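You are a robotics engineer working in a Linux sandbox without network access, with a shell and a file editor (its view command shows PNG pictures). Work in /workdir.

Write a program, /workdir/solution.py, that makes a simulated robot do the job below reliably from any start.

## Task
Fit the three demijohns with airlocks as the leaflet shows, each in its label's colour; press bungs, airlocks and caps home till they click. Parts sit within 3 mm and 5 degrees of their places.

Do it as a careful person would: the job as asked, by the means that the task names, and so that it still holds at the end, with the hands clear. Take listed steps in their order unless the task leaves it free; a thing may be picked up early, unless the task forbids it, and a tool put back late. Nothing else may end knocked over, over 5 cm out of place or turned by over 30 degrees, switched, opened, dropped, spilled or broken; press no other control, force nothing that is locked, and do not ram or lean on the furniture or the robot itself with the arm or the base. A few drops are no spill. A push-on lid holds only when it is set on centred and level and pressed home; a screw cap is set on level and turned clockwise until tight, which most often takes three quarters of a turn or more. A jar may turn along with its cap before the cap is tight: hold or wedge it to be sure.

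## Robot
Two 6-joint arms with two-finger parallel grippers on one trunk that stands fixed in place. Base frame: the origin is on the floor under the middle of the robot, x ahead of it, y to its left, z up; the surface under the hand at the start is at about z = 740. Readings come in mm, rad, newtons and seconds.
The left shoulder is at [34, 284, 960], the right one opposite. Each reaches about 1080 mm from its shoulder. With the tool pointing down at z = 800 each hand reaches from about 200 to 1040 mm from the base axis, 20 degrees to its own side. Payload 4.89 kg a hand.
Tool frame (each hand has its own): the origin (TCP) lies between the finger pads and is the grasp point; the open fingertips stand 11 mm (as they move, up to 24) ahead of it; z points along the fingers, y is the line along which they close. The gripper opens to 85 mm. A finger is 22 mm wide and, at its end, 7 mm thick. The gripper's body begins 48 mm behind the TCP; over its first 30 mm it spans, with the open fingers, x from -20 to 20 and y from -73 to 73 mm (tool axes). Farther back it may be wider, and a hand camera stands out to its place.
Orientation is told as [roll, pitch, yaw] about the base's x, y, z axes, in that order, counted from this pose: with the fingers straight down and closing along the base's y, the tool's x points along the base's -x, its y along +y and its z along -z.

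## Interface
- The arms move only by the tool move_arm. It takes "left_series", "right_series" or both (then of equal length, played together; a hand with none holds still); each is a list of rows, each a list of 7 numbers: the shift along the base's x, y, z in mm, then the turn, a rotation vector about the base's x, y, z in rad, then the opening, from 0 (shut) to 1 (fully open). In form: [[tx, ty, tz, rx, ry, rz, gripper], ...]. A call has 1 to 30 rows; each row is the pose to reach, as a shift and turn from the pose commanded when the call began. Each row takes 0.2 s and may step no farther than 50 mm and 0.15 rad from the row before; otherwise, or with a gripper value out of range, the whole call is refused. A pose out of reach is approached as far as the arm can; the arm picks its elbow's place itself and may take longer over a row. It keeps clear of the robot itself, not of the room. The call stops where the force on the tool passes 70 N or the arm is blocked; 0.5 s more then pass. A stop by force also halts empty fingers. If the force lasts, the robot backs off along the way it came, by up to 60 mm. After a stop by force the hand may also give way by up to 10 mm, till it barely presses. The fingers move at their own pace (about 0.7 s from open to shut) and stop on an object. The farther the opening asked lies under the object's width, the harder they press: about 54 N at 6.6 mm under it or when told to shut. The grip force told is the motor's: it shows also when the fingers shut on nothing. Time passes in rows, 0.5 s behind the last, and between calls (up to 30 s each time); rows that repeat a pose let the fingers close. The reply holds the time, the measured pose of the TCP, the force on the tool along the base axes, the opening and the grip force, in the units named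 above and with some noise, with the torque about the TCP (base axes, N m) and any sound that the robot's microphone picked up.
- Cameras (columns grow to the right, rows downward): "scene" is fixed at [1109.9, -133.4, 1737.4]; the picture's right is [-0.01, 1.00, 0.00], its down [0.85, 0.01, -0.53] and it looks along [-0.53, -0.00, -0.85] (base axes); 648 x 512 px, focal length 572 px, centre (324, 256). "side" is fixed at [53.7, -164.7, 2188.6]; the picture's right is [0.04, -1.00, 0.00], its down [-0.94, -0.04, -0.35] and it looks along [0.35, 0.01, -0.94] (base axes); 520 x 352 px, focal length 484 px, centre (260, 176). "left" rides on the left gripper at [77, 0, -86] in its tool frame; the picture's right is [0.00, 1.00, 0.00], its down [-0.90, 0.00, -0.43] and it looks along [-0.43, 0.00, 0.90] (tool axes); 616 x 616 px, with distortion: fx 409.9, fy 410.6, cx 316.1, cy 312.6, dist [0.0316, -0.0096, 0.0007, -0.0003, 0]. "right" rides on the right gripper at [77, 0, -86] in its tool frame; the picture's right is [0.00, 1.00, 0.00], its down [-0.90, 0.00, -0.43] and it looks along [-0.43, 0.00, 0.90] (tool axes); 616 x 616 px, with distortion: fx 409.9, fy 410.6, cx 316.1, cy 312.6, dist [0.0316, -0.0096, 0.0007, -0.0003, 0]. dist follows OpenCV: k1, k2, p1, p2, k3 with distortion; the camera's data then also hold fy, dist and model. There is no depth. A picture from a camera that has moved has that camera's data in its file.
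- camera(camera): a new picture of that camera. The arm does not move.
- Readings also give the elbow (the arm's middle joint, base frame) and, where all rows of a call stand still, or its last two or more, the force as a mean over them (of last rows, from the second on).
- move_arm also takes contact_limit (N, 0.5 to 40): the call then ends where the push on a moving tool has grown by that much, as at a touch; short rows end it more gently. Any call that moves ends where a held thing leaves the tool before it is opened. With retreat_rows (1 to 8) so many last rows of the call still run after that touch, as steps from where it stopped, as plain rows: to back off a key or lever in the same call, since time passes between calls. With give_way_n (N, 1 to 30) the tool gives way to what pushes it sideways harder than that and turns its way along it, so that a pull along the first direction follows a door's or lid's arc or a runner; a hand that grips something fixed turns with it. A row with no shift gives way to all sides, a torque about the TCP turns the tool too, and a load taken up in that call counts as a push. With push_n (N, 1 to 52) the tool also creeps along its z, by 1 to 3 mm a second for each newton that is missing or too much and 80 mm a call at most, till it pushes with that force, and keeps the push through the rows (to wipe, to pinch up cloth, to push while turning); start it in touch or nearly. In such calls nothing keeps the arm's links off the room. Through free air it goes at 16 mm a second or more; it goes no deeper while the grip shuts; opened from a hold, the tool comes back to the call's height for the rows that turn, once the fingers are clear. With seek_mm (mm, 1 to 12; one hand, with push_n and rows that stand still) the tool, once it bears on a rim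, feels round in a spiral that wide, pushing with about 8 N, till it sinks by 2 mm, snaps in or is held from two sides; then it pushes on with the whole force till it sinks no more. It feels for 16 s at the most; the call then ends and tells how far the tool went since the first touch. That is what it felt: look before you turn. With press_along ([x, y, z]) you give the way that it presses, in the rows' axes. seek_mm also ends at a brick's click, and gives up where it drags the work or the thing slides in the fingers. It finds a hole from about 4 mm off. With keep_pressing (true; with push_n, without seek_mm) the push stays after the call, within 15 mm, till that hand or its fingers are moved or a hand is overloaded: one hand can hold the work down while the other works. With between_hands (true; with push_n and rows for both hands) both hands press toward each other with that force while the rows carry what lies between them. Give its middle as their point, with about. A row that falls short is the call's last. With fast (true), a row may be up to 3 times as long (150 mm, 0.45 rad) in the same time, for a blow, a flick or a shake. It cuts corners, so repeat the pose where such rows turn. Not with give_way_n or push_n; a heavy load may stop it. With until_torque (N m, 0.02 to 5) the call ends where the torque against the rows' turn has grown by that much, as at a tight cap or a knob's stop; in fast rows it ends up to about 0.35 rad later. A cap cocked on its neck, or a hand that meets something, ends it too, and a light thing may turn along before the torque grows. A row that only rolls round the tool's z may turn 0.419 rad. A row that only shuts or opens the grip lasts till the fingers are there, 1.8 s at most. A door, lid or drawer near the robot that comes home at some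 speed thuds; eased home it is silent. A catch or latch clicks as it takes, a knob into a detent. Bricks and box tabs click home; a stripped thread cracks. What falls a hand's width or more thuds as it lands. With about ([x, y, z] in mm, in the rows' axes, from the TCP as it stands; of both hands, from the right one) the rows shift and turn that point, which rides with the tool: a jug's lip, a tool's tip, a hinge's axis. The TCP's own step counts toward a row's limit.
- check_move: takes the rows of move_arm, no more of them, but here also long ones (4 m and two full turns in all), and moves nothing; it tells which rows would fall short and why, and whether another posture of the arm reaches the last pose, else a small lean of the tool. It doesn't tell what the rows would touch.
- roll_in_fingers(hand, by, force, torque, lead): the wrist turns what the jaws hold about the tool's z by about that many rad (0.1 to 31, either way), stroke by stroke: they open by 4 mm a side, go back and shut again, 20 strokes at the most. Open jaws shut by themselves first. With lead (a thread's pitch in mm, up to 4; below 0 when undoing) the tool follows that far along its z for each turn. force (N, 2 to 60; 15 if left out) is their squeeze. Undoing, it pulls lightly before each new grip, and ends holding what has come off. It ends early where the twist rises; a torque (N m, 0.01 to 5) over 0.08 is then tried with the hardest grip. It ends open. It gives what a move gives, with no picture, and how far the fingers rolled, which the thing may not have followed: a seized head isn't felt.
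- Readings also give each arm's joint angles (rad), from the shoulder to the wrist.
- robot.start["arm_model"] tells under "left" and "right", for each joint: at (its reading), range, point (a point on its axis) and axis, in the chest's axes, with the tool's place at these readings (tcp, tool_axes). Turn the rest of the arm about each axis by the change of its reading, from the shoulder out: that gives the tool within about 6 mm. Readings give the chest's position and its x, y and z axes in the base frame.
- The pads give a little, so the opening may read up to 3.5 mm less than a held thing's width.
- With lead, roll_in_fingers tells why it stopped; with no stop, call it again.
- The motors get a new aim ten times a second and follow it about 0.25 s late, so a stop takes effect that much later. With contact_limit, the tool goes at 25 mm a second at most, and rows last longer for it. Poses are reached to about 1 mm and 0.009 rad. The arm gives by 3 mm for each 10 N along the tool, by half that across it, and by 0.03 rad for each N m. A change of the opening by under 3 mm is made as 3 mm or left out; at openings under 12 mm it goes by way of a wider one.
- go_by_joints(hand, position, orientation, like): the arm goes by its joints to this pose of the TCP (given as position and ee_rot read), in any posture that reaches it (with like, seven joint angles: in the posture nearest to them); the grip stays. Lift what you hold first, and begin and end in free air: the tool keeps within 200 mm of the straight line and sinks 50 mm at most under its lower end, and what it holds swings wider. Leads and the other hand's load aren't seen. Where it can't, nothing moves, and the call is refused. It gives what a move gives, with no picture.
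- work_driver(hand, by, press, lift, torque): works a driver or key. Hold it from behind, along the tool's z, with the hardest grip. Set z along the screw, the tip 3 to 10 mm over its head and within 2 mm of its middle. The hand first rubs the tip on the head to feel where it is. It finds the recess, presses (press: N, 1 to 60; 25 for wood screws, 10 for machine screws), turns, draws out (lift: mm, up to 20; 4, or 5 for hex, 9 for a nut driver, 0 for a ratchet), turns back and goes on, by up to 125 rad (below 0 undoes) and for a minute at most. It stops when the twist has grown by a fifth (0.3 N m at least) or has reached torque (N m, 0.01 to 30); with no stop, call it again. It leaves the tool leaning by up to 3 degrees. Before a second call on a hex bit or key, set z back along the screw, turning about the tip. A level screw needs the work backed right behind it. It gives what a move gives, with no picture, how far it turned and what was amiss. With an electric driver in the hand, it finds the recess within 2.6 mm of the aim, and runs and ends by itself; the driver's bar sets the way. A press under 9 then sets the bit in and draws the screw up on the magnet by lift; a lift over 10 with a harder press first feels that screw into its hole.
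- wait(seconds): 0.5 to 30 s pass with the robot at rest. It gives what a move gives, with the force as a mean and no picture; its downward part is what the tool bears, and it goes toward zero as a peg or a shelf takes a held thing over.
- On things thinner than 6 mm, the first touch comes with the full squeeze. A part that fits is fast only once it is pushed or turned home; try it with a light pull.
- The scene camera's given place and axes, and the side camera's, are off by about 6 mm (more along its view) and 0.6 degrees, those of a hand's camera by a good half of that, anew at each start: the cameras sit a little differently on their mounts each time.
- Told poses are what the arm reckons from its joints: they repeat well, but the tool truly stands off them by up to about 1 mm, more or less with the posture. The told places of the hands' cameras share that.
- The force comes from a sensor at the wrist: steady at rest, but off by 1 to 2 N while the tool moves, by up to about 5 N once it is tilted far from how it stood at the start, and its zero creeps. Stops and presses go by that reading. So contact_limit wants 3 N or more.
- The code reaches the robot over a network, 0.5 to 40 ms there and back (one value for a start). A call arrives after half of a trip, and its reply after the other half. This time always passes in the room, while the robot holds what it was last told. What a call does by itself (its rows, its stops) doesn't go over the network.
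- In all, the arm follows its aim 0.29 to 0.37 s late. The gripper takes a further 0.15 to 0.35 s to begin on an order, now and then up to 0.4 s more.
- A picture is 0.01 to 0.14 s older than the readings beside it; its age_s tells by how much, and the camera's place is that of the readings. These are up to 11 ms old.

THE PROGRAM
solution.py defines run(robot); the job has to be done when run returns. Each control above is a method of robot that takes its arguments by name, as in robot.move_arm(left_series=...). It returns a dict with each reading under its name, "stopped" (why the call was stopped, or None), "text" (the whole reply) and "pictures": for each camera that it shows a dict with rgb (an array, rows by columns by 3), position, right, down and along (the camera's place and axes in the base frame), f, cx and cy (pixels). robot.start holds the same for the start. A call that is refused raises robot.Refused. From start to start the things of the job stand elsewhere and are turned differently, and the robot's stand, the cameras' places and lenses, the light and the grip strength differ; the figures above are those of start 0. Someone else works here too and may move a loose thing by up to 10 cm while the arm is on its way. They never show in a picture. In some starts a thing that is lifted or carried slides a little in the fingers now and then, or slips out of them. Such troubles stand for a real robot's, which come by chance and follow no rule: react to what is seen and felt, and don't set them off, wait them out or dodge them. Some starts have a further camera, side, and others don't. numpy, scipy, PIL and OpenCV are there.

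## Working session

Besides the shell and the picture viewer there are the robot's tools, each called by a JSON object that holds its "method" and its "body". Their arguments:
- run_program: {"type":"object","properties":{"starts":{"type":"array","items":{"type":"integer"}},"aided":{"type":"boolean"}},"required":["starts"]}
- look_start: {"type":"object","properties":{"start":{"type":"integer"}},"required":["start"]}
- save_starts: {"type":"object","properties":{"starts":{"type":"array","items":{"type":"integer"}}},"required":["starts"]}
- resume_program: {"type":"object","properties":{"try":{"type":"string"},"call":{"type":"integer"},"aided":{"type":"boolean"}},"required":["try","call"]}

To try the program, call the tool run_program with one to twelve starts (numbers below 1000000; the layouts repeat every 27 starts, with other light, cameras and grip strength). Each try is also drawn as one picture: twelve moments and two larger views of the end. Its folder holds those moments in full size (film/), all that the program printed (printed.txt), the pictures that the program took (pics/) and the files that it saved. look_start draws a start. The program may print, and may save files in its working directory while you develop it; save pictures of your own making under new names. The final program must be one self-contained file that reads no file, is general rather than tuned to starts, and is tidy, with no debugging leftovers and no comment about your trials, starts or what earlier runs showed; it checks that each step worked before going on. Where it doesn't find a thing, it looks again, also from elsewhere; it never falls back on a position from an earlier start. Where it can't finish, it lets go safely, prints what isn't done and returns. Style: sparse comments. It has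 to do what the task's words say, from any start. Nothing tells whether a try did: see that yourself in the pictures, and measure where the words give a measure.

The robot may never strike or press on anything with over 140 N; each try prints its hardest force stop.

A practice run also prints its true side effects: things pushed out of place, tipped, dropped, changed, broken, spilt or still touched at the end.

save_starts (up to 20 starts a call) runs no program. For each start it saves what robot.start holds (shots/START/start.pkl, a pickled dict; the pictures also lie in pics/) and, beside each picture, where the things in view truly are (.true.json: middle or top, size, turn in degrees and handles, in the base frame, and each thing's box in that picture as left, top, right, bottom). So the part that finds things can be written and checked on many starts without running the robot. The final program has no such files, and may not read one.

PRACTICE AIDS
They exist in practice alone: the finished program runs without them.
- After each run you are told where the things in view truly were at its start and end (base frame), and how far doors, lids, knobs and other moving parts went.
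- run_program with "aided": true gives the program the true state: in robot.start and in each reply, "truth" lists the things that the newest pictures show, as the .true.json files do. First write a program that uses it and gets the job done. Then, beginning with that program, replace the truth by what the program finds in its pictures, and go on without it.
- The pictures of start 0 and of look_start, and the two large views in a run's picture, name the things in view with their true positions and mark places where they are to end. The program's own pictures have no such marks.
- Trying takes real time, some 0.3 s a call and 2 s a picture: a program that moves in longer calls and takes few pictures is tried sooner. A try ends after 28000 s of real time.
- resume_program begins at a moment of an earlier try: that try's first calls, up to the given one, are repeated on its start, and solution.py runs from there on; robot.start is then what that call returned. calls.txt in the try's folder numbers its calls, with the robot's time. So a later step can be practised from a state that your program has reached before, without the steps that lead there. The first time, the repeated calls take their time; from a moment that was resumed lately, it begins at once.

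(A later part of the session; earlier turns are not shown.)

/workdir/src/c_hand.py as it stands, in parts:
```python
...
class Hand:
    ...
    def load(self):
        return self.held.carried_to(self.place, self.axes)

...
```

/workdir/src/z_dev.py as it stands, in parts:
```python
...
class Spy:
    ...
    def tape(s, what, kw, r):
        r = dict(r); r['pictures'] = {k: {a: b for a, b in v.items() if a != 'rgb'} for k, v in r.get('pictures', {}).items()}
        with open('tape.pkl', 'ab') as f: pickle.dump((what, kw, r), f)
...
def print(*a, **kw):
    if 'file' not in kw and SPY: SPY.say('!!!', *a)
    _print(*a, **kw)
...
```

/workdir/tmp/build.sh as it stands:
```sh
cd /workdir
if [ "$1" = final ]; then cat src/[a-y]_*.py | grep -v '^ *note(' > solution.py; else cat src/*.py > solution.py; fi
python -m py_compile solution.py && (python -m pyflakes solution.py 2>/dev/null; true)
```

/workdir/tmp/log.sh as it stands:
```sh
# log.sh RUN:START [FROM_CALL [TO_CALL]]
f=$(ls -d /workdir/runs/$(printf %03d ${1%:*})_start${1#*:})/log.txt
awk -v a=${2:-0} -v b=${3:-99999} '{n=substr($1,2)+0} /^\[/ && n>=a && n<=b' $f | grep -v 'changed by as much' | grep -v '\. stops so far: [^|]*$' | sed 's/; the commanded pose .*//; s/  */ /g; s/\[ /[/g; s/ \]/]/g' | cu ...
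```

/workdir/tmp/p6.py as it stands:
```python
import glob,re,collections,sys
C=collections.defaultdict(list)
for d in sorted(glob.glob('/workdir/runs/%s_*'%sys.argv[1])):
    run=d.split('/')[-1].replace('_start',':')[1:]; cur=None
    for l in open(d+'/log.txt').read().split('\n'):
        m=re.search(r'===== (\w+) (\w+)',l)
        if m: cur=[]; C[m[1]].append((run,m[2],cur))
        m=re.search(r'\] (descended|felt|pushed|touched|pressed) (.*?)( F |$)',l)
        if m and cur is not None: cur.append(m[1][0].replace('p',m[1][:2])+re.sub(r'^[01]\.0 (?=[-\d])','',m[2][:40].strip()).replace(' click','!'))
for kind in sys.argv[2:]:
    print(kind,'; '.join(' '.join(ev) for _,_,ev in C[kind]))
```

{"method": "run_program", "body": {"starts": [117,118,119,120,121,122,123,124,125,126,127,128]}}

```text
start 117: the program ran to its end; ended at 887 s after 422 calls; force stops 0; side effects: none; picture: runs/026_start117/film.png
truly, at the start (base frame, mm): red neck collar middle [484.0, 288.0, 746.0], turned 28.0 degrees; bell float middle [387.0, 22.0, 755.0], turned 62.0 degrees; yellow neck collar middle [713.0, 133.0, 746.0], turned -167.0 degrees; bell float middle [790.0, -94.0, 755.0], turned -155.0 degrees; blue neck collar middle [580.0, 294.0, 746.0], turned 34.0 degrees; bell float middle [477.0, -198.0, 755.0], turned 75.0 degrees; red bung middle [539.0, -182.0, 754.0], turned 160.0 degrees; red airlock middle [538.0, -407.0, 759.0], turned 137.0 degrees; red dust cap middle [779.0, -275.0, 750.0], turned 133.0 degrees; yellow bung middle [453.0, -33.0, 754.0], turned -38.0 degrees; yellow airlock middle [471.0, -536.0, 759.0], turned -145.0 degrees; yellow dust cap middle [398.0, -315.0, 750.0], turned 94.0 degrees; blue bung middle [550.0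, -97.0, 754.0], turned -159.0 degrees; blue airlock middle [824.0, -442.0, 759.0], turned 17.0 degrees; blue dust cap middle [544.0, -297.0, 750.0], turned -11.0 degrees; airlock holder middle [720.0, -460.0, 754.0], turned -90.0 degrees
truly, at the end (base frame, mm): red neck collar middle [670.0, -20.0, 898.0], turned 28.0 degrees; bell float middle [671.0, -20.0, 964.0], turned 153.0 degrees; yellow neck collar middle [670.0, -140.0, 898.0], turned -167.0 degrees; bell float middle [669.0, -141.0, 964.0], turned -155.0 degrees; blue neck collar middle [670.0, -260.0, 898.0], turned 34.0 degrees; bell float middle [671.0, -260.0, 964.0], turned 77.0 degrees; red bung middle [670.0, -20.0, 914.0], turned 162.0 degrees; red airlock middle [670.0, -20.0, 942.0], turned -166.0 degrees; red dust cap middle [670.0, -20.0, 976.0], turned -78.0 degrees; yellow bung middle [670.0, -140.0, 914.0], turned -38.0 degrees; yellow airlock middle [670.0, -140.0, 942.0], turned -165.0 degrees; yellow dust cap middle [670.0, -140.0, 976.0], turned 94.0 degrees; blue bung middle [670.0, -260.0, 914.0], turned -158.0 degrees; blue airlock middle [670.0, -260.0, 942.0], turned -176.0 degrees; blue dust cap middle [670.0, -260.0, 976.0], turned -12.0 degrees
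Trying again: the red collar is not between the fingers
All three demijohns are fitted.
calls 422 pics 98 clock 886 real 1182 in robot 849

start 118: the program ran to its end; ended at 895 s after 395 calls; force stops 0; side effects: none; picture: runs/026_start118/film.png
truly, at the start (base frame, mm): red neck collar middle [668.0, 52.0, 746.0], turned 138.0 degrees; bell float middle [565.0, -95.0, 755.0], turned -58.0 degrees; yellow neck collar middle [762.0, 142.0, 746.0], turned -173.0 degrees; bell float middle [409.0, -192.0, 755.0], turned -73.0 degrees; blue neck collar middle [536.0, -184.0, 746.0], turned -13.0 degrees; bell float middle [822.0, -181.0, 755.0], turned 152.0 degrees; red bung middle [558.0, -43.0, 754.0], turned -177.0 degrees; red airlock middle [794.0, -437.0, 759.0], turned 72.0 degrees; red dust cap middle [322.0, -419.0, 750.0], turned -64.0 degrees; yellow bung middle [459.0, 174.0, 754.0], turned 21.0 degrees; yellow airlock middle [418.0, -628.0, 759.0], turned -85.0 degrees; yellow dust cap middle [474.0, -336.0, 750.0], turned -67.0 degrees; blue bung middle [430.0, -12.0, 754.0], turned -152.0 degrees; blue airlock middle [560.0, -695.0, 759.0], turned 13.0 degrees; blue dust cap middle [494.0, -455.0, 750.0], turned -24.0 degrees; demijohn stand middle [670.0, -240.0, 827.0], turned -90.0 degrees
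truly, at the end (base frame, mm): red neck collar middle [671.0, -119.0, 898.0], turned 138.0 degrees; bell float middle [672.0, -239.0, 964.0], turned -58.0 degrees; yellow neck collar middle [671.0, -240.0, 898.0], turned -172.0 degrees; bell float middle [672.0, -119.0, 964.0], turned -71.0 degrees; blue neck collar middle [671.0, -359.0, 898.0], turned -104.0 degrees; bell float middle [671.0, -359.0, 964.0], turned 153.0 degrees; red bung middle [670.0, -120.0, 914.0], turned -176.0 degrees; red airlock middle [670.0, -120.0, 942.0], turned 167.0 degrees; red dust cap middle [671.0, -119.0, 976.0], turned 41.0 degrees; yellow bung middle [670.0, -240.0, 914.0], turned 21.0 degrees; yellow airlock middle [670.0, -240.0, 942.0], turned -156.0 degrees; yellow dust cap middle [670.0, -240.0, 976.0], turned -67.0 degrees; blue bung middle [670.0, -360.0, 914.0], turned -152.0 degrees; blue airlock middle [670.0, -360.0, 942.0], turned 168.0 degrees; blue dust cap middle [670.0, -359.0, 976.0], turned -24.0 degrees
Trying again: the yellow airlock is not between the fingers
All three demijohns are fitted.
calls 395 pics 91 clock 895 real 1171 in robot 846

start 119: the program ran to its end; ended at 864 s after 386 calls; force stops 0; side effects: none; picture: runs/026_start119/film.png
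truly, at the start (base frame, mm): red neck collar middle [548.0, -95.0, 746.0], turned -80.0 degrees; bell float middle [849.0, -65.0, 755.0], turned -47.0 degrees; yellow neck collar middle [740.0, 88.0, 746.0], turned -100.0 degrees; bell float middle [853.0, -171.0, 755.0], turned 140.0 degrees; blue neck collar middle [797.0, 12.0, 746.0], turned 176.0 degrees; bell float middle [666.0, -577.0, 755.0], turned -140.0 degrees; red bung middle [383.0, -29.0, 754.0], turned -174.0 degrees; red airlock middle [869.0, -269.0, 759.0], turned -157.0 degrees; red dust cap middle [574.0, -501.0, 750.0], turned -52.0 degrees; yellow bung middle [824.0, 125.0, 754.0], turned -10.0 degrees; yellow airlock middle [889.0, -380.0, 759.0], turned 123.0 degrees; yellow dust cap middle [551.0, -597.0, 750.0], turned 165.0 degrees; blue bung middle [515.0, -256.0, 754.0], turned -48.0 degrees; blue airlock middle [685.0, -480.0, 759.0], turned -174.0 degrees; blue dust cap middle [547.0, -377.0, 750.0], turned -81.0 degrees; demijohn stand middle [720.0, -240.0, 827.0], turned -90.0 degrees
truly, at the end (base frame, mm): red neck collar middle [720.0, -120.0, 898.0], turned -80.0 degrees; bell float middle [721.0, -120.0, 964.0], turned -40.0 degrees; yellow neck collar middle [720.0, -240.0, 898.0], turned -100.0 degrees; bell float middle [720.0, -238.0, 964.0], turned 141.0 degrees; blue neck collar middle [721.0, -360.0, 898.0], turned 176.0 degrees; bell float middle [720.0, -360.0, 964.0], turned -139.0 degrees; red bung middle [720.0, -120.0, 914.0], turned -169.0 degrees; red airlock middle [720.0, -120.0, 942.0], turned -160.0 degrees; red dust cap middle [720.0, -120.0, 976.0], turned -52.0 degrees; yellow bung middle [720.0, -240.0, 914.0], turned -10.0 degrees; yellow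 airlock middle [720.0, -239.0, 942.0], turned -179.0 degrees; yellow dust cap middle [720.0, -239.0, 976.0], turned 164.0 degrees; blue bung middle [720.0, -360.0, 914.0], turned -48.0 degrees; blue airlock middle [720.0, -360.0, 942.0], turned 150.0 degrees; blue dust cap middle [720.0, -360.0, 976.0], turned -81.0 degrees
All three demijohns are fitted.
calls 386 pics 90 clock 864 real 1139 in robot 854

start 120: the program ran to its end; ended at 920 s after 412 calls; force stops 0; side effects: none; picture: runs/026_start120/film.png
truly, at the start (base frame, mm): red neck collar middle [572.0, -139.0, 746.0], turned -164.0 degrees; bell float middle [897.0, -221.0, 755.0], turned -63.0 degrees; yellow neck collar middle [738.0, 206.0, 746.0], turned -93.0 degrees; bell float middle [597.0, -231.0, 755.0], turned -27.0 degrees; blue neck collar middle [606.0, 204.0, 746.0], turned 51.0 degrees; bell float middle [892.0, -73.0, 755.0], turned -91.0 degrees; red bung middle [547.0, 8.0, 754.0], turned -65.0 degrees; red airlock middle [934.0, -437.0, 759.0], turned 110.0 degrees; red dust cap middle [617.0, -474.0, 750.0], turned -68.0 degrees; yellow bung middle [438.0, 33.0, 754.0], turned -115.0 degrees; yellow airlock middle [475.0, -412.0, 759.0], turned -168.0 degrees; yellow dust cap middle [740.0, -424.0, 750.0], turned 177.0 degrees; blue bung middle [936.0, 153.0, 754.0], turned -166.0 degrees; blue airlock middle [667.0, -634.0, 759.0], turned 162.0 degrees; blue dust cap middle [529.0, -307.0, 750.0], turned -169.0 degrees
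truly, at the end (base frame, mm): red neck collar middle [770.0, -20.0, 898.0], turned -164.0 degrees; bell float middle [771.0, -259.0, 964.0], turned -63.0 degrees; yellow neck collar middle [770.0, -140.0, 898.0], turned -93.0 degrees; bell float middle [771.0, -140.0, 964.0], turned -19.0 degrees; blue neck collar middle [771.0, -260.0, 898.0], turned -38.0 degrees; bell float middle [771.0, -20.0, 964.0], turned -91.0 degrees; red bung middle [770.0, -20.0, 914.0], turned -63.0 degrees; red airlock middle [770.0, -20.0, 942.0], turned 179.0 degrees; red dust cap middle [770.0, -20.0, 976.0], turned -67.0 degrees; yellow bung middle [770.0, -140.0, 914.0], turned -111.0 degrees; yellow airlock middle [770.0, -140.0, 942.0], turned 173.0 degrees; yellow dust cap middle [771.0, -140.0, 976.0], turned 178.0 degrees; blue bung middle [770.0, -260.0, 914.0], turned -166.0 degrees; blue airlock middle [770.0, -260.0, 942.0], turned -135.0 degrees; blue dust cap middle [770.0, -260.0, 976.0], turned -169.0 degrees
Trying again: no free way for the right hand
All three demijohns are fitted.
calls 412 pics 95 clock 920 real 1167 in robot 855

start 121: the program ran to its end; ended at 872 s after 404 calls; force stops 0; side effects: none; picture: runs/026_start121/film.png
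truly, at the start (base frame, mm): red neck collar middle [580.0, 24.0, 746.0], turned -62.0 degrees; bell float middle [860.0, -180.0, 755.0], turned -71.0 degrees; yellow neck collar middle [972.0, 118.0, 746.0], turned -87.0 degrees; bell float middle [606.0, -245.0, 755.0], turned -49.0 degrees; blue neck collar middle [598.0, 228.0, 746.0], turned 64.0 degrees; bell float middle [636.0, -369.0, 755.0], turned 108.0 degrees; red bung middle [558.0, 333.0, 754.0], turned -114.0 degrees; red airlock middle [709.0, -360.0, 759.0], turned -72.0 degrees; red dust cap middle [459.0, -396.0, 750.0], turned -64.0 degrees; yellow bung middle [838.0, 1.0, 754.0], turned -171.0 degrees; yellow airlock middle [636.0, -510.0, 759.0], turned -70.0 degrees; yellow dust cap middle [847.0, -282.0, 750.0], turned -98.0 degrees; blue bung middle [537.0, -134.0, 754.0], turned 168.0 degrees; blue airlock middle [859.0, -109.0, 759.0], turned 110.0 degrees; blue dust cap middle [448.0, -210.0, 750.0], turned -99.0 degrees; demijohn stand middle [720.0, -90.0, 827.0], turned -90.0 degrees
truly, at the end (base frame, mm): red neck collar middle [720.0, 30.0, 898.0], turned -61.0 degrees; bell float middle [720.0, -91.0, 964.0], turned -71.0 degrees; yellow neck collar middle [720.0, -90.0, 898.0], turned -87.0 degrees; bell float middle [721.0, -210.0, 964.0], turned -50.0 degrees; blue neck collar middle [719.0, -210.0, 898.0], turned -42.0 degrees; bell float middle [720.0, 30.0, 964.0], turned -178.0 degrees; red bung middle [720.0, 30.0, 914.0], turned -118.0 degrees; red airlock middle [720.0, 30.0, 942.0], turned 178.0 degrees; red dust cap middle [720.0, 30.0, 976.0], turned -64.0 degrees; yellow bung middle [720.0, -90.0, 914.0], turned -168.0 degrees; yellow airlock middle [720.0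, -90.0, 942.0], turned -165.0 degrees; yellow dust cap middle [720.0, -90.0, 976.0], turned -98.0 degrees; blue bung middle [720.0, -210.0, 914.0], turned 169.0 degrees; blue airlock middle [720.0, -210.0, 942.0], turned 164.0 degrees; blue dust cap middle [720.0, -210.0, 976.0], turned -100.0 degrees
All three demijohns are fitted.
calls 404 pics 95 clock 872 real 1060 in robot 748

start 122: the program ran to its end; ended at 1096 s after 494 calls; force stops 0; side effects: none; picture: runs/026_start122/film.png
truly, at the start (base frame, mm): red neck collar middle [573.0, 144.0, 746.0], turned 1.0 degrees; bell float middle [603.0, -269.0, 755.0], turned -148.0 degrees; yellow neck collar middle [712.0, 144.0, 746.0], turned -99.0 degrees; bell float middle [834.0, -146.0, 755.0], turned 74.0 degrees; blue neck collar middle [597.0, -11.0, 746.0], turned 161.0 degrees; bell float middle [864.0, -94.0, 755.0], turned 119.0 degrees; red bung middle [448.0, 5.0, 754.0], turned 7.0 degrees; red airlock middle [666.0, -558.0, 759.0], turned 105.0 degrees; red dust cap middle [524.0, -459.0, 750.0], turned 92.0 degrees; yellow bung middle [500.0, 286.0, 754.0], turned -90.0 degrees; yellow airlock middle [656.0, -374.0, 759.0], turned 54.0 degrees; yellow dust cap middle [941.0, -381.0, 750.0], turned -177.0 degrees; blue bung middle [675.0, 252.0, 754.0], turned -159.0 degrees; blue airlock middle [841.0, -305.0, 759.0], turned 101.0 degrees; blue dust cap middle [570.0, -162.0, 750.0], turned -108.0 degrees; demijohn stand middle [720.0, -90.0, 827.0], turned -90.0 degrees
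truly, at the end (base frame, mm): red neck collar middle [720.0, 31.0, 898.0], turned 1.0 degrees; bell float middle [722.0, 31.0, 964.0], turned -147.0 degrees; yellow neck collar middle [721.0, -90.0, 898.0], turned -99.0 degrees; bell float middle [721.0, -210.0, 964.0], turned 76.0 degrees; blue neck collar middle [720.0, -211.0, 898.0], turned 170.0 degrees; bell float middle [721.0, -90.0, 964.0], turned 119.0 degrees; red bung middle [720.0, 30.0, 914.0], turned 1.0 degrees; red airlock middle [720.0, 30.0, 942.0], turned -137.0 degrees; red dust cap middle [721.0, 30.0, 976.0], turned 92.0 degrees; yellow bung middle [720.0, -90.0, 914.0], turned -90.0 degrees; yellow airlock middle [720.0, -90.0, 942.0], turned -165.0 degrees; yellow dust cap middle [720.0, -90.0, 976.0], turned -177.0 degrees; blue bung middle [720.0, -210.0, 914.0], turned -157.0 degrees; blue airlock middle [720.0, -210.0, 942.0], turned 149.0 degrees; blue dust cap middle [720.0, -210.0, 976.0], turned -109.0 degrees
Trying again: the blue collar is not in the fingers
Trying again: the yellow demijohn is not where it was
Trying again: the red airlock is not in the fingers
Trying again: the red airlock is not in the fingers
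All three demijohns are fitted.
calls 494 pics 118 clock 1096 real 1414 in robot 990

start 123: the program ran to its end; ended at 1089 s after 475 calls; force stops 0; side effects: none; picture: runs/026_start123/film.png
truly, at the start (base frame, mm): red neck collar middle [915.0, 199.0, 746.0], turned 3.0 degrees; bell float middle [573.0, -138.0, 755.0], turned -60.0 degrees; yellow neck collar middle [427.0, 147.0, 746.0], turned 90.0 degrees; bell float middle [568.0, -337.0, 755.0], turned -154.0 degrees; blue neck collar middle [564.0, 271.0, 746.0], turned 53.0 degrees; bell float middle [853.0, -43.0, 755.0], turned 61.0 degrees; red bung middle [855.0, 113.0, 754.0], turned -109.0 degrees; red airlock middle [488.0, -168.0, 759.0], turned 41.0 degrees; red dust cap middle [484.0, -325.0, 750.0], turned 115.0 degrees; yellow bung middle [704.0, 201.0, 754.0], turned -163.0 degrees; yellow airlock middle [858.0, -160.0, 759.0], turned -139.0 degrees; yellow dust cap middle [878.0, -397.0, 750.0], turned -14.0 degrees; blue bung middle [573.0, -60.0, 754.0], turned -90.0 degrees; blue airlock middle [401.0, -285.0, 759.0], turned -65.0 degrees; blue dust cap middle [850.0, -320.0, 750.0], turned 38.0 degrees; demijohn stand middle [720.0, -90.0, 827.0], turned -90.0 degrees
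truly, at the end (base frame, mm): red neck collar middle [721.0, 30.0, 898.0], turned 2.0 degrees; bell float middle [721.0, -210.0, 964.0], turned -59.0 degrees; yellow neck collar middle [719.0, -91.0, 898.0], turned 90.0 degrees; bell float middle [721.0, 31.0, 964.0], turned -57.0 degrees; blue neck collar middle [720.0, -210.0, 898.0], turned -103.0 degrees; bell float middle [720.0, -89.0, 964.0], turned 63.0 degrees; red bung middle [720.0, 30.0, 914.0], turned -101.0 degrees; red airlock middle [720.0, 30.0, 942.0], turned 175.0 degrees; red dust cap middle [720.0, 30.0, 976.0], turned 115.0 degrees; yellow bung middle [720.0, -90.0, 914.0], turned -163.0 degrees; yellow airlock middle [720.0, -89.0, 942.0], turned -149.0 degrees; yellow dust cap middle [720.0, -89.0, 976.0], turned -16.0 degrees; blue bung middle [720.0, -210.0, 914.0], turned -88.0 degrees; blue airlock middle [720.0, -210.0, 942.0], turned -178.0 degrees; blue dust cap middle [721.0, -210.0, 976.0], turned 33.0 degrees
Trying again: the white float is not in the fingers
Trying again: the white float is turned otherwise than it seemed
All three demijohns are fitted.
calls 475 pics 110 clock 1089 real 1367 in robot 1046

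start 124: the program ran to its end; ended at 893 s after 387 calls; force stops 0; side effects: none; picture: runs/026_start124/film.png
truly, at the start (base frame, mm): red neck collar middle [484.0, 311.0, 746.0], turned 43.0 degrees; bell float middle [621.0, 337.0, 755.0], turned 124.0 degrees; yellow neck collar middle [519.0, 133.0, 746.0], turned 157.0 degrees; bell float middle [701.0, -306.0, 755.0], turned 133.0 degrees; blue neck collar middle [812.0, 272.0, 746.0], turned -59.0 degrees; bell float middle [514.0, -176.0, 755.0], turned 148.0 degrees; red bung middle [719.0, 356.0, 754.0], turned 32.0 degrees; red airlock middle [868.0, -192.0, 759.0], turned -35.0 degrees; red dust cap middle [588.0, -28.0, 750.0], turned -60.0 degrees; yellow bung middle [598.0, 220.0, 754.0], turned -110.0 degrees; yellow airlock middle [824.0, -95.0, 759.0], turned -134.0 degrees; yellow dust cap middle [595.0, -194.0, 750.0], turned 2.0 degrees; blue bung middle [818.0, 186.0, 754.0], turned -164.0 degrees; blue airlock middle [565.0, -375.0, 759.0], turned 27.0 degrees; blue dust cap middle [859.0, 41.0, 750.0], turned 113.0 degrees
truly, at the end (base frame, mm): red neck collar middle [720.0, 130.0, 898.0], turned 43.0 degrees; bell float middle [722.0, 130.0, 964.0], turned 124.0 degrees; yellow neck collar middle [720.0, 9.0, 898.0], turned 157.0 degrees; bell float middle [720.0, -110.0, 964.0], turned 135.0 degrees; blue neck collar middle [720.0, -110.0, 898.0], turned -134.0 degrees; bell float middle [720.0, 9.0, 964.0], turned 148.0 degrees; red bung middle [720.0, 130.0, 914.0], turned 31.0 degrees; red airlock middle [720.0, 130.0, 942.0], turned -142.0 degrees; red dust cap middle [720.0, 130.0, 976.0], turned -60.0 degrees; yellow bung middle [720.0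, 10.0, 914.0], turned -111.0 degrees; yellow airlock middle [720.0, 10.0, 942.0], turned -164.0 degrees; yellow dust cap middle [720.0, 10.0, 976.0], turned 3.0 degrees; blue bung middle [720.0, -110.0, 914.0], turned -103.0 degrees; blue airlock middle [720.0, -110.0, 942.0], turned -178.0 degrees; blue dust cap middle [720.0, -109.0, 976.0], turned 126.0 degrees
All three demijohns are fitted.
calls 387 pics 92 clock 893 real 1167 in robot 807

start 125: the program ran to its end; ended at 862 s after 392 calls; force stops 0; side effects: none; picture: runs/026_start125/film.png
truly, at the start (base frame, mm): red neck collar middle [616.0, 106.0, 746.0], turned 58.0 degrees; bell float middle [566.0, -485.0, 755.0], turned -96.0 degrees; yellow neck collar middle [812.0, 86.0, 746.0], turned 100.0 degrees; bell float middle [483.0, -36.0, 755.0], turned 52.0 degrees; blue neck collar middle [853.0, -156.0, 746.0], turned -25.0 degrees; bell float middle [606.0, -312.0, 755.0], turned 90.0 degrees; red bung middle [712.0, 93.0, 754.0], turned -72.0 degrees; red airlock middle [857.0, -248.0, 759.0], turned -12.0 degrees; red dust cap middle [850.0, -482.0, 750.0], turned -88.0 degrees; yellow bung middle [439.0, 184.0, 754.0], turned -53.0 degrees; yellow airlock middle [689.0, -573.0, 759.0], turned -87.0 degrees; yellow dust cap middle [877.0, -611.0, 750.0], turned 26.0 degrees; blue bung middle [604.0, 26.0, 754.0], turned -33.0 degrees; blue airlock middle [648.0, -482.0, 759.0], turned 68.0 degrees; blue dust cap middle [611.0, -213.0, 750.0], turned -136.0 degrees; demijohn stand middle [720.0, -190.0, 827.0], turned -90.0 degrees
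truly, at the end (base frame, mm): red neck collar middle [721.0, -70.0, 898.0], turned 57.0 degrees; bell float middle [721.0, -70.0, 964.0], turned -96.0 degrees; yellow neck collar middle [721.0, -190.0, 898.0], turned -35.0 degrees; bell float middle [720.0, -189.0, 964.0], turned 53.0 degrees; blue neck collar middle [720.0, -309.0, 898.0], turned -24.0 degrees; bell float middle [721.0, -309.0, 964.0], turned 90.0 degrees; red bung middle [720.0, -70.0, 914.0], turned -73.0 degrees; red airlock middle [720.0, -70.0, 942.0], turned -171.0 degrees; red dust cap middle [720.0, -70.0, 976.0], turned -88.0 degrees; yellow bung middle [720.0, -190.0, 914.0], turned -51.0 degrees; yellow airlock middle [720.0, -190.0, 942.0], turned -163.0 degrees; yellow dust cap middle [720.0, -190.0, 976.0], turned 26.0 degrees; blue bung middle [720.0, -310.0, 914.0], turned -33.0 degrees; blue airlock middle [720.0, -310.0, 942.0], turned -180.0 degrees; blue dust cap middle [720.0, -310.0, 976.0], turned -136.0 degrees
All three demijohns are fitted.
calls 392 pics 90 clock 862 real 1158 in robot 768

start 126: the program ran to its end; ended at 1465 s after 578 calls; force stops 0; side effects: none; picture: runs/026_start126/film.png
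truly, at the start (base frame, mm): red neck collar middle [451.0, -140.0, 746.0], turned 123.0 degrees; bell float middle [404.0, -39.0, 755.0], turned 98.0 degrees; yellow neck collar middle [814.0, -20.0, 746.0], turned -102.0 degrees; bell float middle [854.0, -161.0, 755.0], turned -27.0 degrees; blue neck collar middle [588.0, 74.0, 746.0], turned -42.0 degrees; bell float middle [798.0, -479.0, 755.0], turned -40.0 degrees; red bung middle [716.0, -15.0, 754.0], turned 72.0 degrees; red airlock middle [783.0, -351.0, 759.0], turned 162.0 degrees; red dust cap middle [543.0, -490.0, 750.0], turned 122.0 degrees; yellow bung middle [717.0, 64.0, 754.0], turned 47.0 degrees; yellow airlock middle [559.0, -631.0, 759.0], turned 164.0 degrees; yellow dust cap middle [914.0, -459.0, 750.0], turned 126.0 degrees; blue bung middle [528.0, -255.0, 754.0], turned 115.0 degrees; blue airlock middle [623.0, -537.0, 759.0], turned 74.0 degrees; blue dust cap middle [455.0, -301.0, 750.0], turned 28.0 degrees; demijohn stand middle [670.0, -240.0, 827.0], turned -90.0 degrees
truly, at the end (base frame, mm): red neck collar middle [670.0, -121.0, 898.0], turned 123.0 degrees; bell float middle [672.0, -239.0, 964.0], turned 23.0 degrees; yellow neck collar middle [669.0, -240.0, 898.0], turned -102.0 degrees; bell float middle [671.0, -360.0, 964.0], turned -27.0 degrees; blue neck collar middle [670.0, -360.0, 898.0], turned -45.0 degrees; bell float middle [670.0, -119.0, 964.0], turned 169.0 degrees; red bung middle [670.0, -120.0, 915.0], turned 71.0 degrees; red airlock middle [670.0, -119.0, 943.0], turned -74.0 degrees; red dust cap middle [670.0, -118.0, 976.0], turned 121.0 degrees; yellow bung middle [670.0, -240.0, 914.0], turned 46.0 degrees; yellow airlock middle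 [670.0, -240.0, 942.0], turned -7.0 degrees; yellow dust cap middle [671.0, -239.0, 976.0], turned 126.0 degrees; blue bung middle [670.0, -360.0, 914.0], turned 115.0 degrees; blue airlock middle [670.0, -360.0, 942.0], turned 179.0 degrees; blue dust cap middle [670.0, -360.0, 976.0], turned 28.0 degrees
Trying again: the yellow airlock is not in the fingers
Trying again: the red airlock is not between the fingers
Trying again: the white float is not in the fingers
Trying again: no free way for the right hand
Trying again: the white float is not between the fingers
Trying again: the white float is turned otherwise than it seemed
Trying again: the white float had to be pushed aside
Trying again: the white float is turned otherwise than it seemed
Trying again: the white float is not in the fingers
Trying again: the white float is turned otherwise than it seemed
All three demijohns are fitted.
calls 578 pics 147 clock 1465 real 1622 in robot 1230

start 127: the program ran to its end; ended at 944 s after 419 calls; force stops 0; side effects: none; picture: runs/026_start127/film.png
truly, at the start (base frame, mm): red neck collar middle [896.0, 169.0, 746.0], turned 129.0 degrees; bell float middle [931.0, -19.0, 755.0], turned 42.0 degrees; yellow neck collar middle [949.0, -199.0, 746.0], turned -147.0 degrees; bell float middle [714.0, -33.0, 755.0], turned 97.0 degrees; blue neck collar middle [502.0, -26.0, 746.0], turned 69.0 degrees; bell float middle [723.0, -89.0, 755.0], turned 28.0 degrees; red bung middle [704.0, 92.0, 754.0], turned 94.0 degrees; red airlock middle [518.0, -360.0, 759.0], turned -9.0 degrees; red dust cap middle [700.0, -636.0, 750.0], turned 20.0 degrees; yellow bung middle [606.0, -101.0, 754.0], turned 163.0 degrees; yellow airlock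 middle [663.0, -180.0, 759.0], turned -86.0 degrees; yellow dust cap middle [555.0, -272.0, 750.0], turned 43.0 degrees; blue bung middle [1023.0, 80.0, 754.0], turned 86.0 degrees; blue airlock middle [731.0, -477.0, 759.0], turned 152.0 degrees; blue dust cap middle [1024.0, -497.0, 750.0], turned -113.0 degrees
truly, at the end (base frame, mm): red neck collar middle [820.0, -70.0, 898.0], turned 128.0 degrees; bell float middle [821.0, -71.0, 964.0], turned 42.0 degrees; yellow neck collar middle [819.0, -191.0, 898.0], turned 92.0 degrees; bell float middle [821.0, -190.0, 964.0], turned 106.0 degrees; blue neck collar middle [820.0, -310.0, 898.0], turned -66.0 degrees; bell float middle [821.0, -310.0, 964.0], turned 28.0 degrees; red bung middle [820.0, -70.0, 914.0], turned 94.0 degrees; red airlock middle [820.0, -70.0, 942.0], turned 149.0 degrees; red dust cap middle [820.0, -70.0, 976.0], turned 21.0 degrees; yellow bung middle [820.0, -190.0, 914.0], turned 172.0 degrees; yellow airlock middle [820.0, -190.0, 942.0], turned -172.0 degrees; yellow dust cap middle [820.0, -190.0, 976.0], turned 43.0 degrees; blue bung middle [820.0, -310.0, 914.0], turned 87.0 degrees; blue airlock middle [820.0, -310.0, 942.0], turned -179.0 degrees; blue dust cap middle [820.0, -310.0, 976.0], turned -113.0 degrees
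All three demijohns are fitted.
calls 419 pics 98 clock 944 real 1250 in robot 870

start 128: the program ran to its end; ended at 926 s after 419 calls; force stops 0; side effects: none; picture: runs/026_start128/film.png
truly, at the start (base frame, mm): red neck collar middle [632.0, 139.0, 746.0], turned 115.0 degrees; bell float middle [590.0, -357.0, 755.0], turned -77.0 degrees; yellow neck collar middle [779.0, 162.0, 746.0], turned -21.0 degrees; bell float middle [586.0, 54.0, 755.0], turned -170.0 degrees; blue neck collar middle [882.0, -51.0, 746.0], turned 75.0 degrees; bell float middle [877.0, -257.0, 755.0], turned 133.0 degrees; red bung middle [895.0, 140.0, 754.0], turned -50.0 degrees; red airlock middle [954.0, -452.0, 759.0], turned -50.0 degrees; red dust cap middle [920.0, -330.0, 750.0], turned -160.0 degrees; yellow bung middle [462.0, -95.0, 754.0], turned 65.0 degrees; yellow airlock middle [763.0, -633.0, 759.0], turned -134.0 degrees; yellow dust cap middle [664.0, -494.0, 750.0], turned 31.0 degrees; blue bung middle [504.0, 1.0, 754.0], turned 103.0 degrees; blue airlock middle [583.0, -207.0, 759.0], turned 51.0 degrees; blue dust cap middle [652.0, -408.0, 750.0], turned 4.0 degrees; demijohn stand middle [770.0, -140.0, 827.0], turned -90.0 degrees
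truly, at the end (base frame, mm): red neck collar middle [770.0, -19.0, 898.0], turned 114.0 degrees; bell float middle [771.0, -20.0, 964.0], turned -77.0 degrees; yellow neck collar middle [770.0, -140.0, 898.0], turned -21.0 degrees; bell float middle [771.0, -140.0, 964.0], turned -170.0 degrees; blue neck collar middle [771.0, -260.0, 898.0], turned -165.0 degrees; bell float middle [771.0, -259.0, 964.0], turned 0.0 degrees; red bung middle [770.0, -20.0, 914.0], turned -51.0 degrees; red airlock middle [770.0, -20.0, 942.0], turned -166.0 degrees; red dust cap middle [770.0, -20.0, 976.0], turned -159.0 degrees; yellow bung middle [770.0, -140.0, 914.0], turned 67.0 degrees; yellow airlock middle [770.0, -140.0, 942.0], turned -150.0 degrees; yellow dust cap middle [770.0, -140.0, 976.0], turned 31.0 degrees; blue bung middle [770.0, -260.0, 914.0], turned 104.0 degrees; blue airlock middle [770.0, -260.0, 942.0], turned 169.0 degrees; blue dust cap middle [770.0, -259.0, 976.0], turned -2.0 degrees
All three demijohns are fitted.
calls 419 pics 90 clock 926 real 1227 in robot 906
```

```bash
cd /workdir && export OMP_NUM_THREADS=1 && cat > tmp/snd.py <<'EOF'
import pickle,glob,re,sys
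def load_all(f):
    out=[]
    with open(f,'rb') as h:
        while True:
            try: out.append(pickle.load(h))
            except EOFError: return out
for d in sorted(glob.glob('/workdir/runs/%s_*'%sys.argv[1])):
    T=load_all(d+'/tape.pkl')[1:]; text=[r.get('text','') for _,_,r in T]
    heard=' '.join(m for t in text for m in re.findall(r'heard:[^\n]*',t))
    print(d.split('start')[1],*(f'{w}={heard.count(w)}' for w in ('snap','pop','thud') if w in heard),*[f'LEANT@{i+1}' for i,t in enumerate(text) if 'leant' in t],end='; ')
print()
EOF
python tmp/snd.py 026; python tmp/q2.py 026 3; W=150 bash tmp/log.sh 26:126 | awk '/===== (bung|airlock|cap) red/{p=1;print;next} /=====/{p=0} p||/straight/' | grep "=====\|desc\|felt\|pushed\|touched\|pressed\|straight\|heard\|!!!\|mouth\|hold"
```

```text
117 snap=9; 118 snap=9; 119 snap=9; 120 snap=9; 121 snap=9; 122 snap=9 thud=2; 123 snap=9; 124 snap=9; 125 snap=9; 126 snap=9 thud=2; 127 snap=9; 128 snap=9; 
26:125 c258 r n26   dt 1.7 z 951 dz -1.7 pitch 1.4 d 0.7 low 23->18 Fz 24.3 grip 61.7 snap
26:118 c262 r n15 S dt 3.1 z 968 dz -16.7 pitch 0.3 d 1.7 low 44->20 Fz 4.3 grip 33.6 snap
26:120 c230 r n38   dt 1.6 z 952 dz -1.0 pitch 1.5 d 0.3 low 23->21 Fz 35.2 grip 44.5 snap
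70 turn [0.72 1.05 1.27 1.38 4.2 ] low [20.84 22.64 85.16 93.16]
[181 p47 414s] ===== bung red real 604 in robot 313
[191 p50 439s] hold 0.34/119 moved [-0.2 -0.5 0.3] 0.0deg w 34.0 23.5
[194 p51 444s] hold 0.65/141 moved [-0.4 0.8 -0.1] -0.0deg w 38.1 52.8
[194 p51 444s] mouth right 0.54/103 [668.8 -239.2] -0.1
[196 p51 447s] descended 9.6 F [2.7, -0.4, -2.9] w 38.1 52.4
[198 p51 451s] pushed 5.1 F [3.0, -3.3, 2.8] w 38.1 53.2
[206 p52 466s] touched 1.0 6.0 F [0.0, -0.6, 1.1] w 23.5 0.1
[208 p52 470s] . heard: snap
[209 p52 472s] pressed 0.6 click F [-0.9, -0.7, 4.2] w 23.5 1.0
[273 p67 620s] ===== airlock red real 826 in robot 515
[278 p69 639s] !!! Trying again: the red airlock is not between the fingers
[290 p73 683s] hold 0.74/168 moved [-0.2 0.6 0.3] 0.0deg w 38.1 51.6
[293 p74 692s] hold 0.74/168 moved [-0.2 0. 0.1] -0.0deg w 38.1 52.3
[293 p74 692s] mouth right 0.59/92 [672. -240.2] -0.1
[295 p74 695s] descended 15.1 F [2.7, -3.2, -9.5] w 37.5 51.6
[296 p74 705s] felt 0.5 F [3.2, -2.9, -6.8] w 37.5 51.6
[297 p74 707s] . heard: snap
[298 p74 709s] pushed -1.6 click F [7.3, -1.7, 4.2] w 38.1 51.3
[542 p138 1389s] ===== cap red real 1535 in robot 1149
[552 p141 1415s] hold 0.79/185 moved [-0.9 0.7 0.8] 0.0deg w 45.6 51.9
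[555 p142 1420s] hold 0.82/185 moved [-0.1 0. 0.] -0.0deg w 45.6 51.4
[555 p142 1420s] mouth right 0.60/575 [669.7 -239.4] 0.4
[558 p142 1425s] descended 5.0 F [0.3, 0.4, -0.6] w 45.6 51.6
[559 p142 1434s] felt 1.3 F [0.3, -1.0, 0.9] w 45.6 52.1
[560 p142 1435s] . heard: snap
[561 p142 1437s] pushed 0.2 click F [0.5, -3.0, 3.9] w 45.6 51.3
[567 p143 1447s] straight blue cap 0.64/190 off [0.3 -1.4 0.] bare 0.84/270 [668.9 -238.] 0.1 
[574 p146 1457s] straight yellow cap 0.66/190 off [1.8 -0.3 0.] bare 0.78/406 [668.8 -237.9] 0.1 
[577 p147 1461s] straight red cap 0.59/190 off [0.4 1.6 0.] bare 0.73/309 [668.9 -238.6] 0.1 
[578 p147 1465s] !!! All three demijohns are fitted.
[578 p147 1465s] !!! calls 578 pics 147 clock 1465 real 1622 in robot 1230
```

```bash
cd /workdir && W=160 bash tmp/log.sh 26:122 | grep -B7 -A5 "demijohn is not where" | cut -c1-160; python tmp/p6.py 026 airlock cap
```

```text
[253 p63 584s] grasp right [650.6 -381.3 771.9] hover [0. 0. 255.] z [0. 0. -10.] x [5.9 8.1 0.] gap 8 held [10. 0. 12.9] fit 
[255 p64 595s] at grasp 0.82/169 0.78 [657.1 -373.4 759.] 
[261 p65 607s] hold 0.69/171 moved [-1. 0. 0.4] 0.0deg w 37.7 44.8
[261 p65 607s] stand right 0.63/50 [716.8 -89.9] 2.5
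[262 p65 608s] seat right [698.4 -90.9 951.] hover [-95.6 -25.6 125.] z [9.7 2.6 0.] x [0. 0. -10.] gap 10 held [9. 0. 14.] 
[264 p66 614s] hold 0.77/171 moved [-0.1 0. 0.1] 0.0deg w 37.7 44.7
[264 p66 614s] mouth right 0.33/92 [713.2 -89.7] 1.7
[264 p66 614s] !!! Trying again: the yellow demijohn is not where it was
[267 p67 626s] found right 0.51/515 [718.9 -90.1] 0.3
[267 p67 626s] hold 0.73/171 moved [0.1 0. -0.2] -0.0deg w 37.7 44.8
[267 p67 626s] stand right 0.62/414 [718.9 -90.1] 0.3
[269 p68 631s] hold 0.71/173 moved [-0. -0. 0.1] 0.0deg w 37.7 44.7
[269 p68 631s] stand right 0.62/49 [724.4 -89.9] -0.6
airlock d17.5 f1.0 pu-0.6!; d17.6 f-0.6! pu-0.6!; d1.8 pu-0.4!; d19.3 f1.6 pu0.5!; d16.7 f0.8 pu-1.4!; d15.6 f-1.1! pu-1.1!; d17.9 f-1.2! pu-1.2!; d17.5 f0.9 pu-1.3!; d16.8 f0.9 pu-0.6!; d15.0 f0.4 pu-1.1!; d16.2 f2.1 pu0.5!; d15.4 f0.8 pu-1.0!; d15.4 f-1.3! pu-1.3!; d15.6 f1.2 pu-0.6!; d0.6 pu-2.1!; d18.1 f1.5 pu-1.3!; d17.3 f-1.2! pu-1.2!; d1.0 pu-1.8!; d15.1 f0.6 pu-1.5!; d18.4 f1.2 pu-0.9!; d2.0 pu-0.1!; d12.9 pu-0.8!; d15.6 f-0.7! pu-0.7!; d17.7 f-1.3! pu-1.2!; d14.5 f-0.4 pu-2.5!; d17.5 f0.1 pu-1.9!; d16.7 f-0.8 pu-2.4!; d0.7 pu-1.0!; d14.9 f0.4 pu-0.7!; d15.1 f0.5 pu-1.6!; d18.0 f1.1 pu-0.6!; d18.3 f1.3 pu-0.3!; d1.0 pu-0.8!; d15.7 f1.5 pu-2.1!; d0.7 pu-1.4!; d18.3 f1.2 pu-1.9!
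cap d4.4 f1.5 pu-1.0!; d0.5 pu-0.6!; d0.6 pu-0.6!; t1.9 pr0.3; d0.5 pu-0.7!; d0.4 pu-0.8!; d5.1 f0.8 pu-0.6!; d0.5 pu-0.8!; d4.4 f-0.6! pu-0.6!; d3.9 f0.4 pu-0.6!; d1.4 pu-0.8!; d5.1 f1.4 pu-1.9!; d1.0 pu-1.2!; d0.3 pu-1.1!; d0.5 pu-0.9!; d0.5 pu-0.7!; d5.3 f1.1 pu-0.2!; d1.0 pu-0.8!; d4.7 f0.7 pu-0.5!; t1.1 pr0.2; d4.9 f1.7 pu-0.7!; d4.9 f1.3 pu-5.2!; d4.8 f1.0 pu-0.2!; t1.4 pr0.2; d4.8 f0.7 pu-1.5!; d0.6 pu-1.9!; d1.2 pu-0.2!; d0.3 pu-1.0!; d0.6 pu-0.8!; d0.4 pu-1.2!; d1.1 pu-0.2!; d5.7 f1.8 pu-0.5!; d5.0 f1.3 pu0.2!; d1.2 pu-0.2!; d5.3 f1.4 pu-0.0!; d1.2 pu-0.3!; d5.0 f1.3 pu-3.8!; d0.7 pu-0.6!; d0.6 pu-2.7!; t1.6 pr0.0
```

```bash
cd /workdir && bash tmp/build.sh final && wc solution.py && awk 'length>120' solution.py | wc -l; python -m pyflakes solution.py; grep -n "note(\|open(\|pickle\|truth\|DROPS\|MISAIM" solution.py
```

```text
  2142  12259 103561 solution.py
0
python3.13: No module named pyflakes
```

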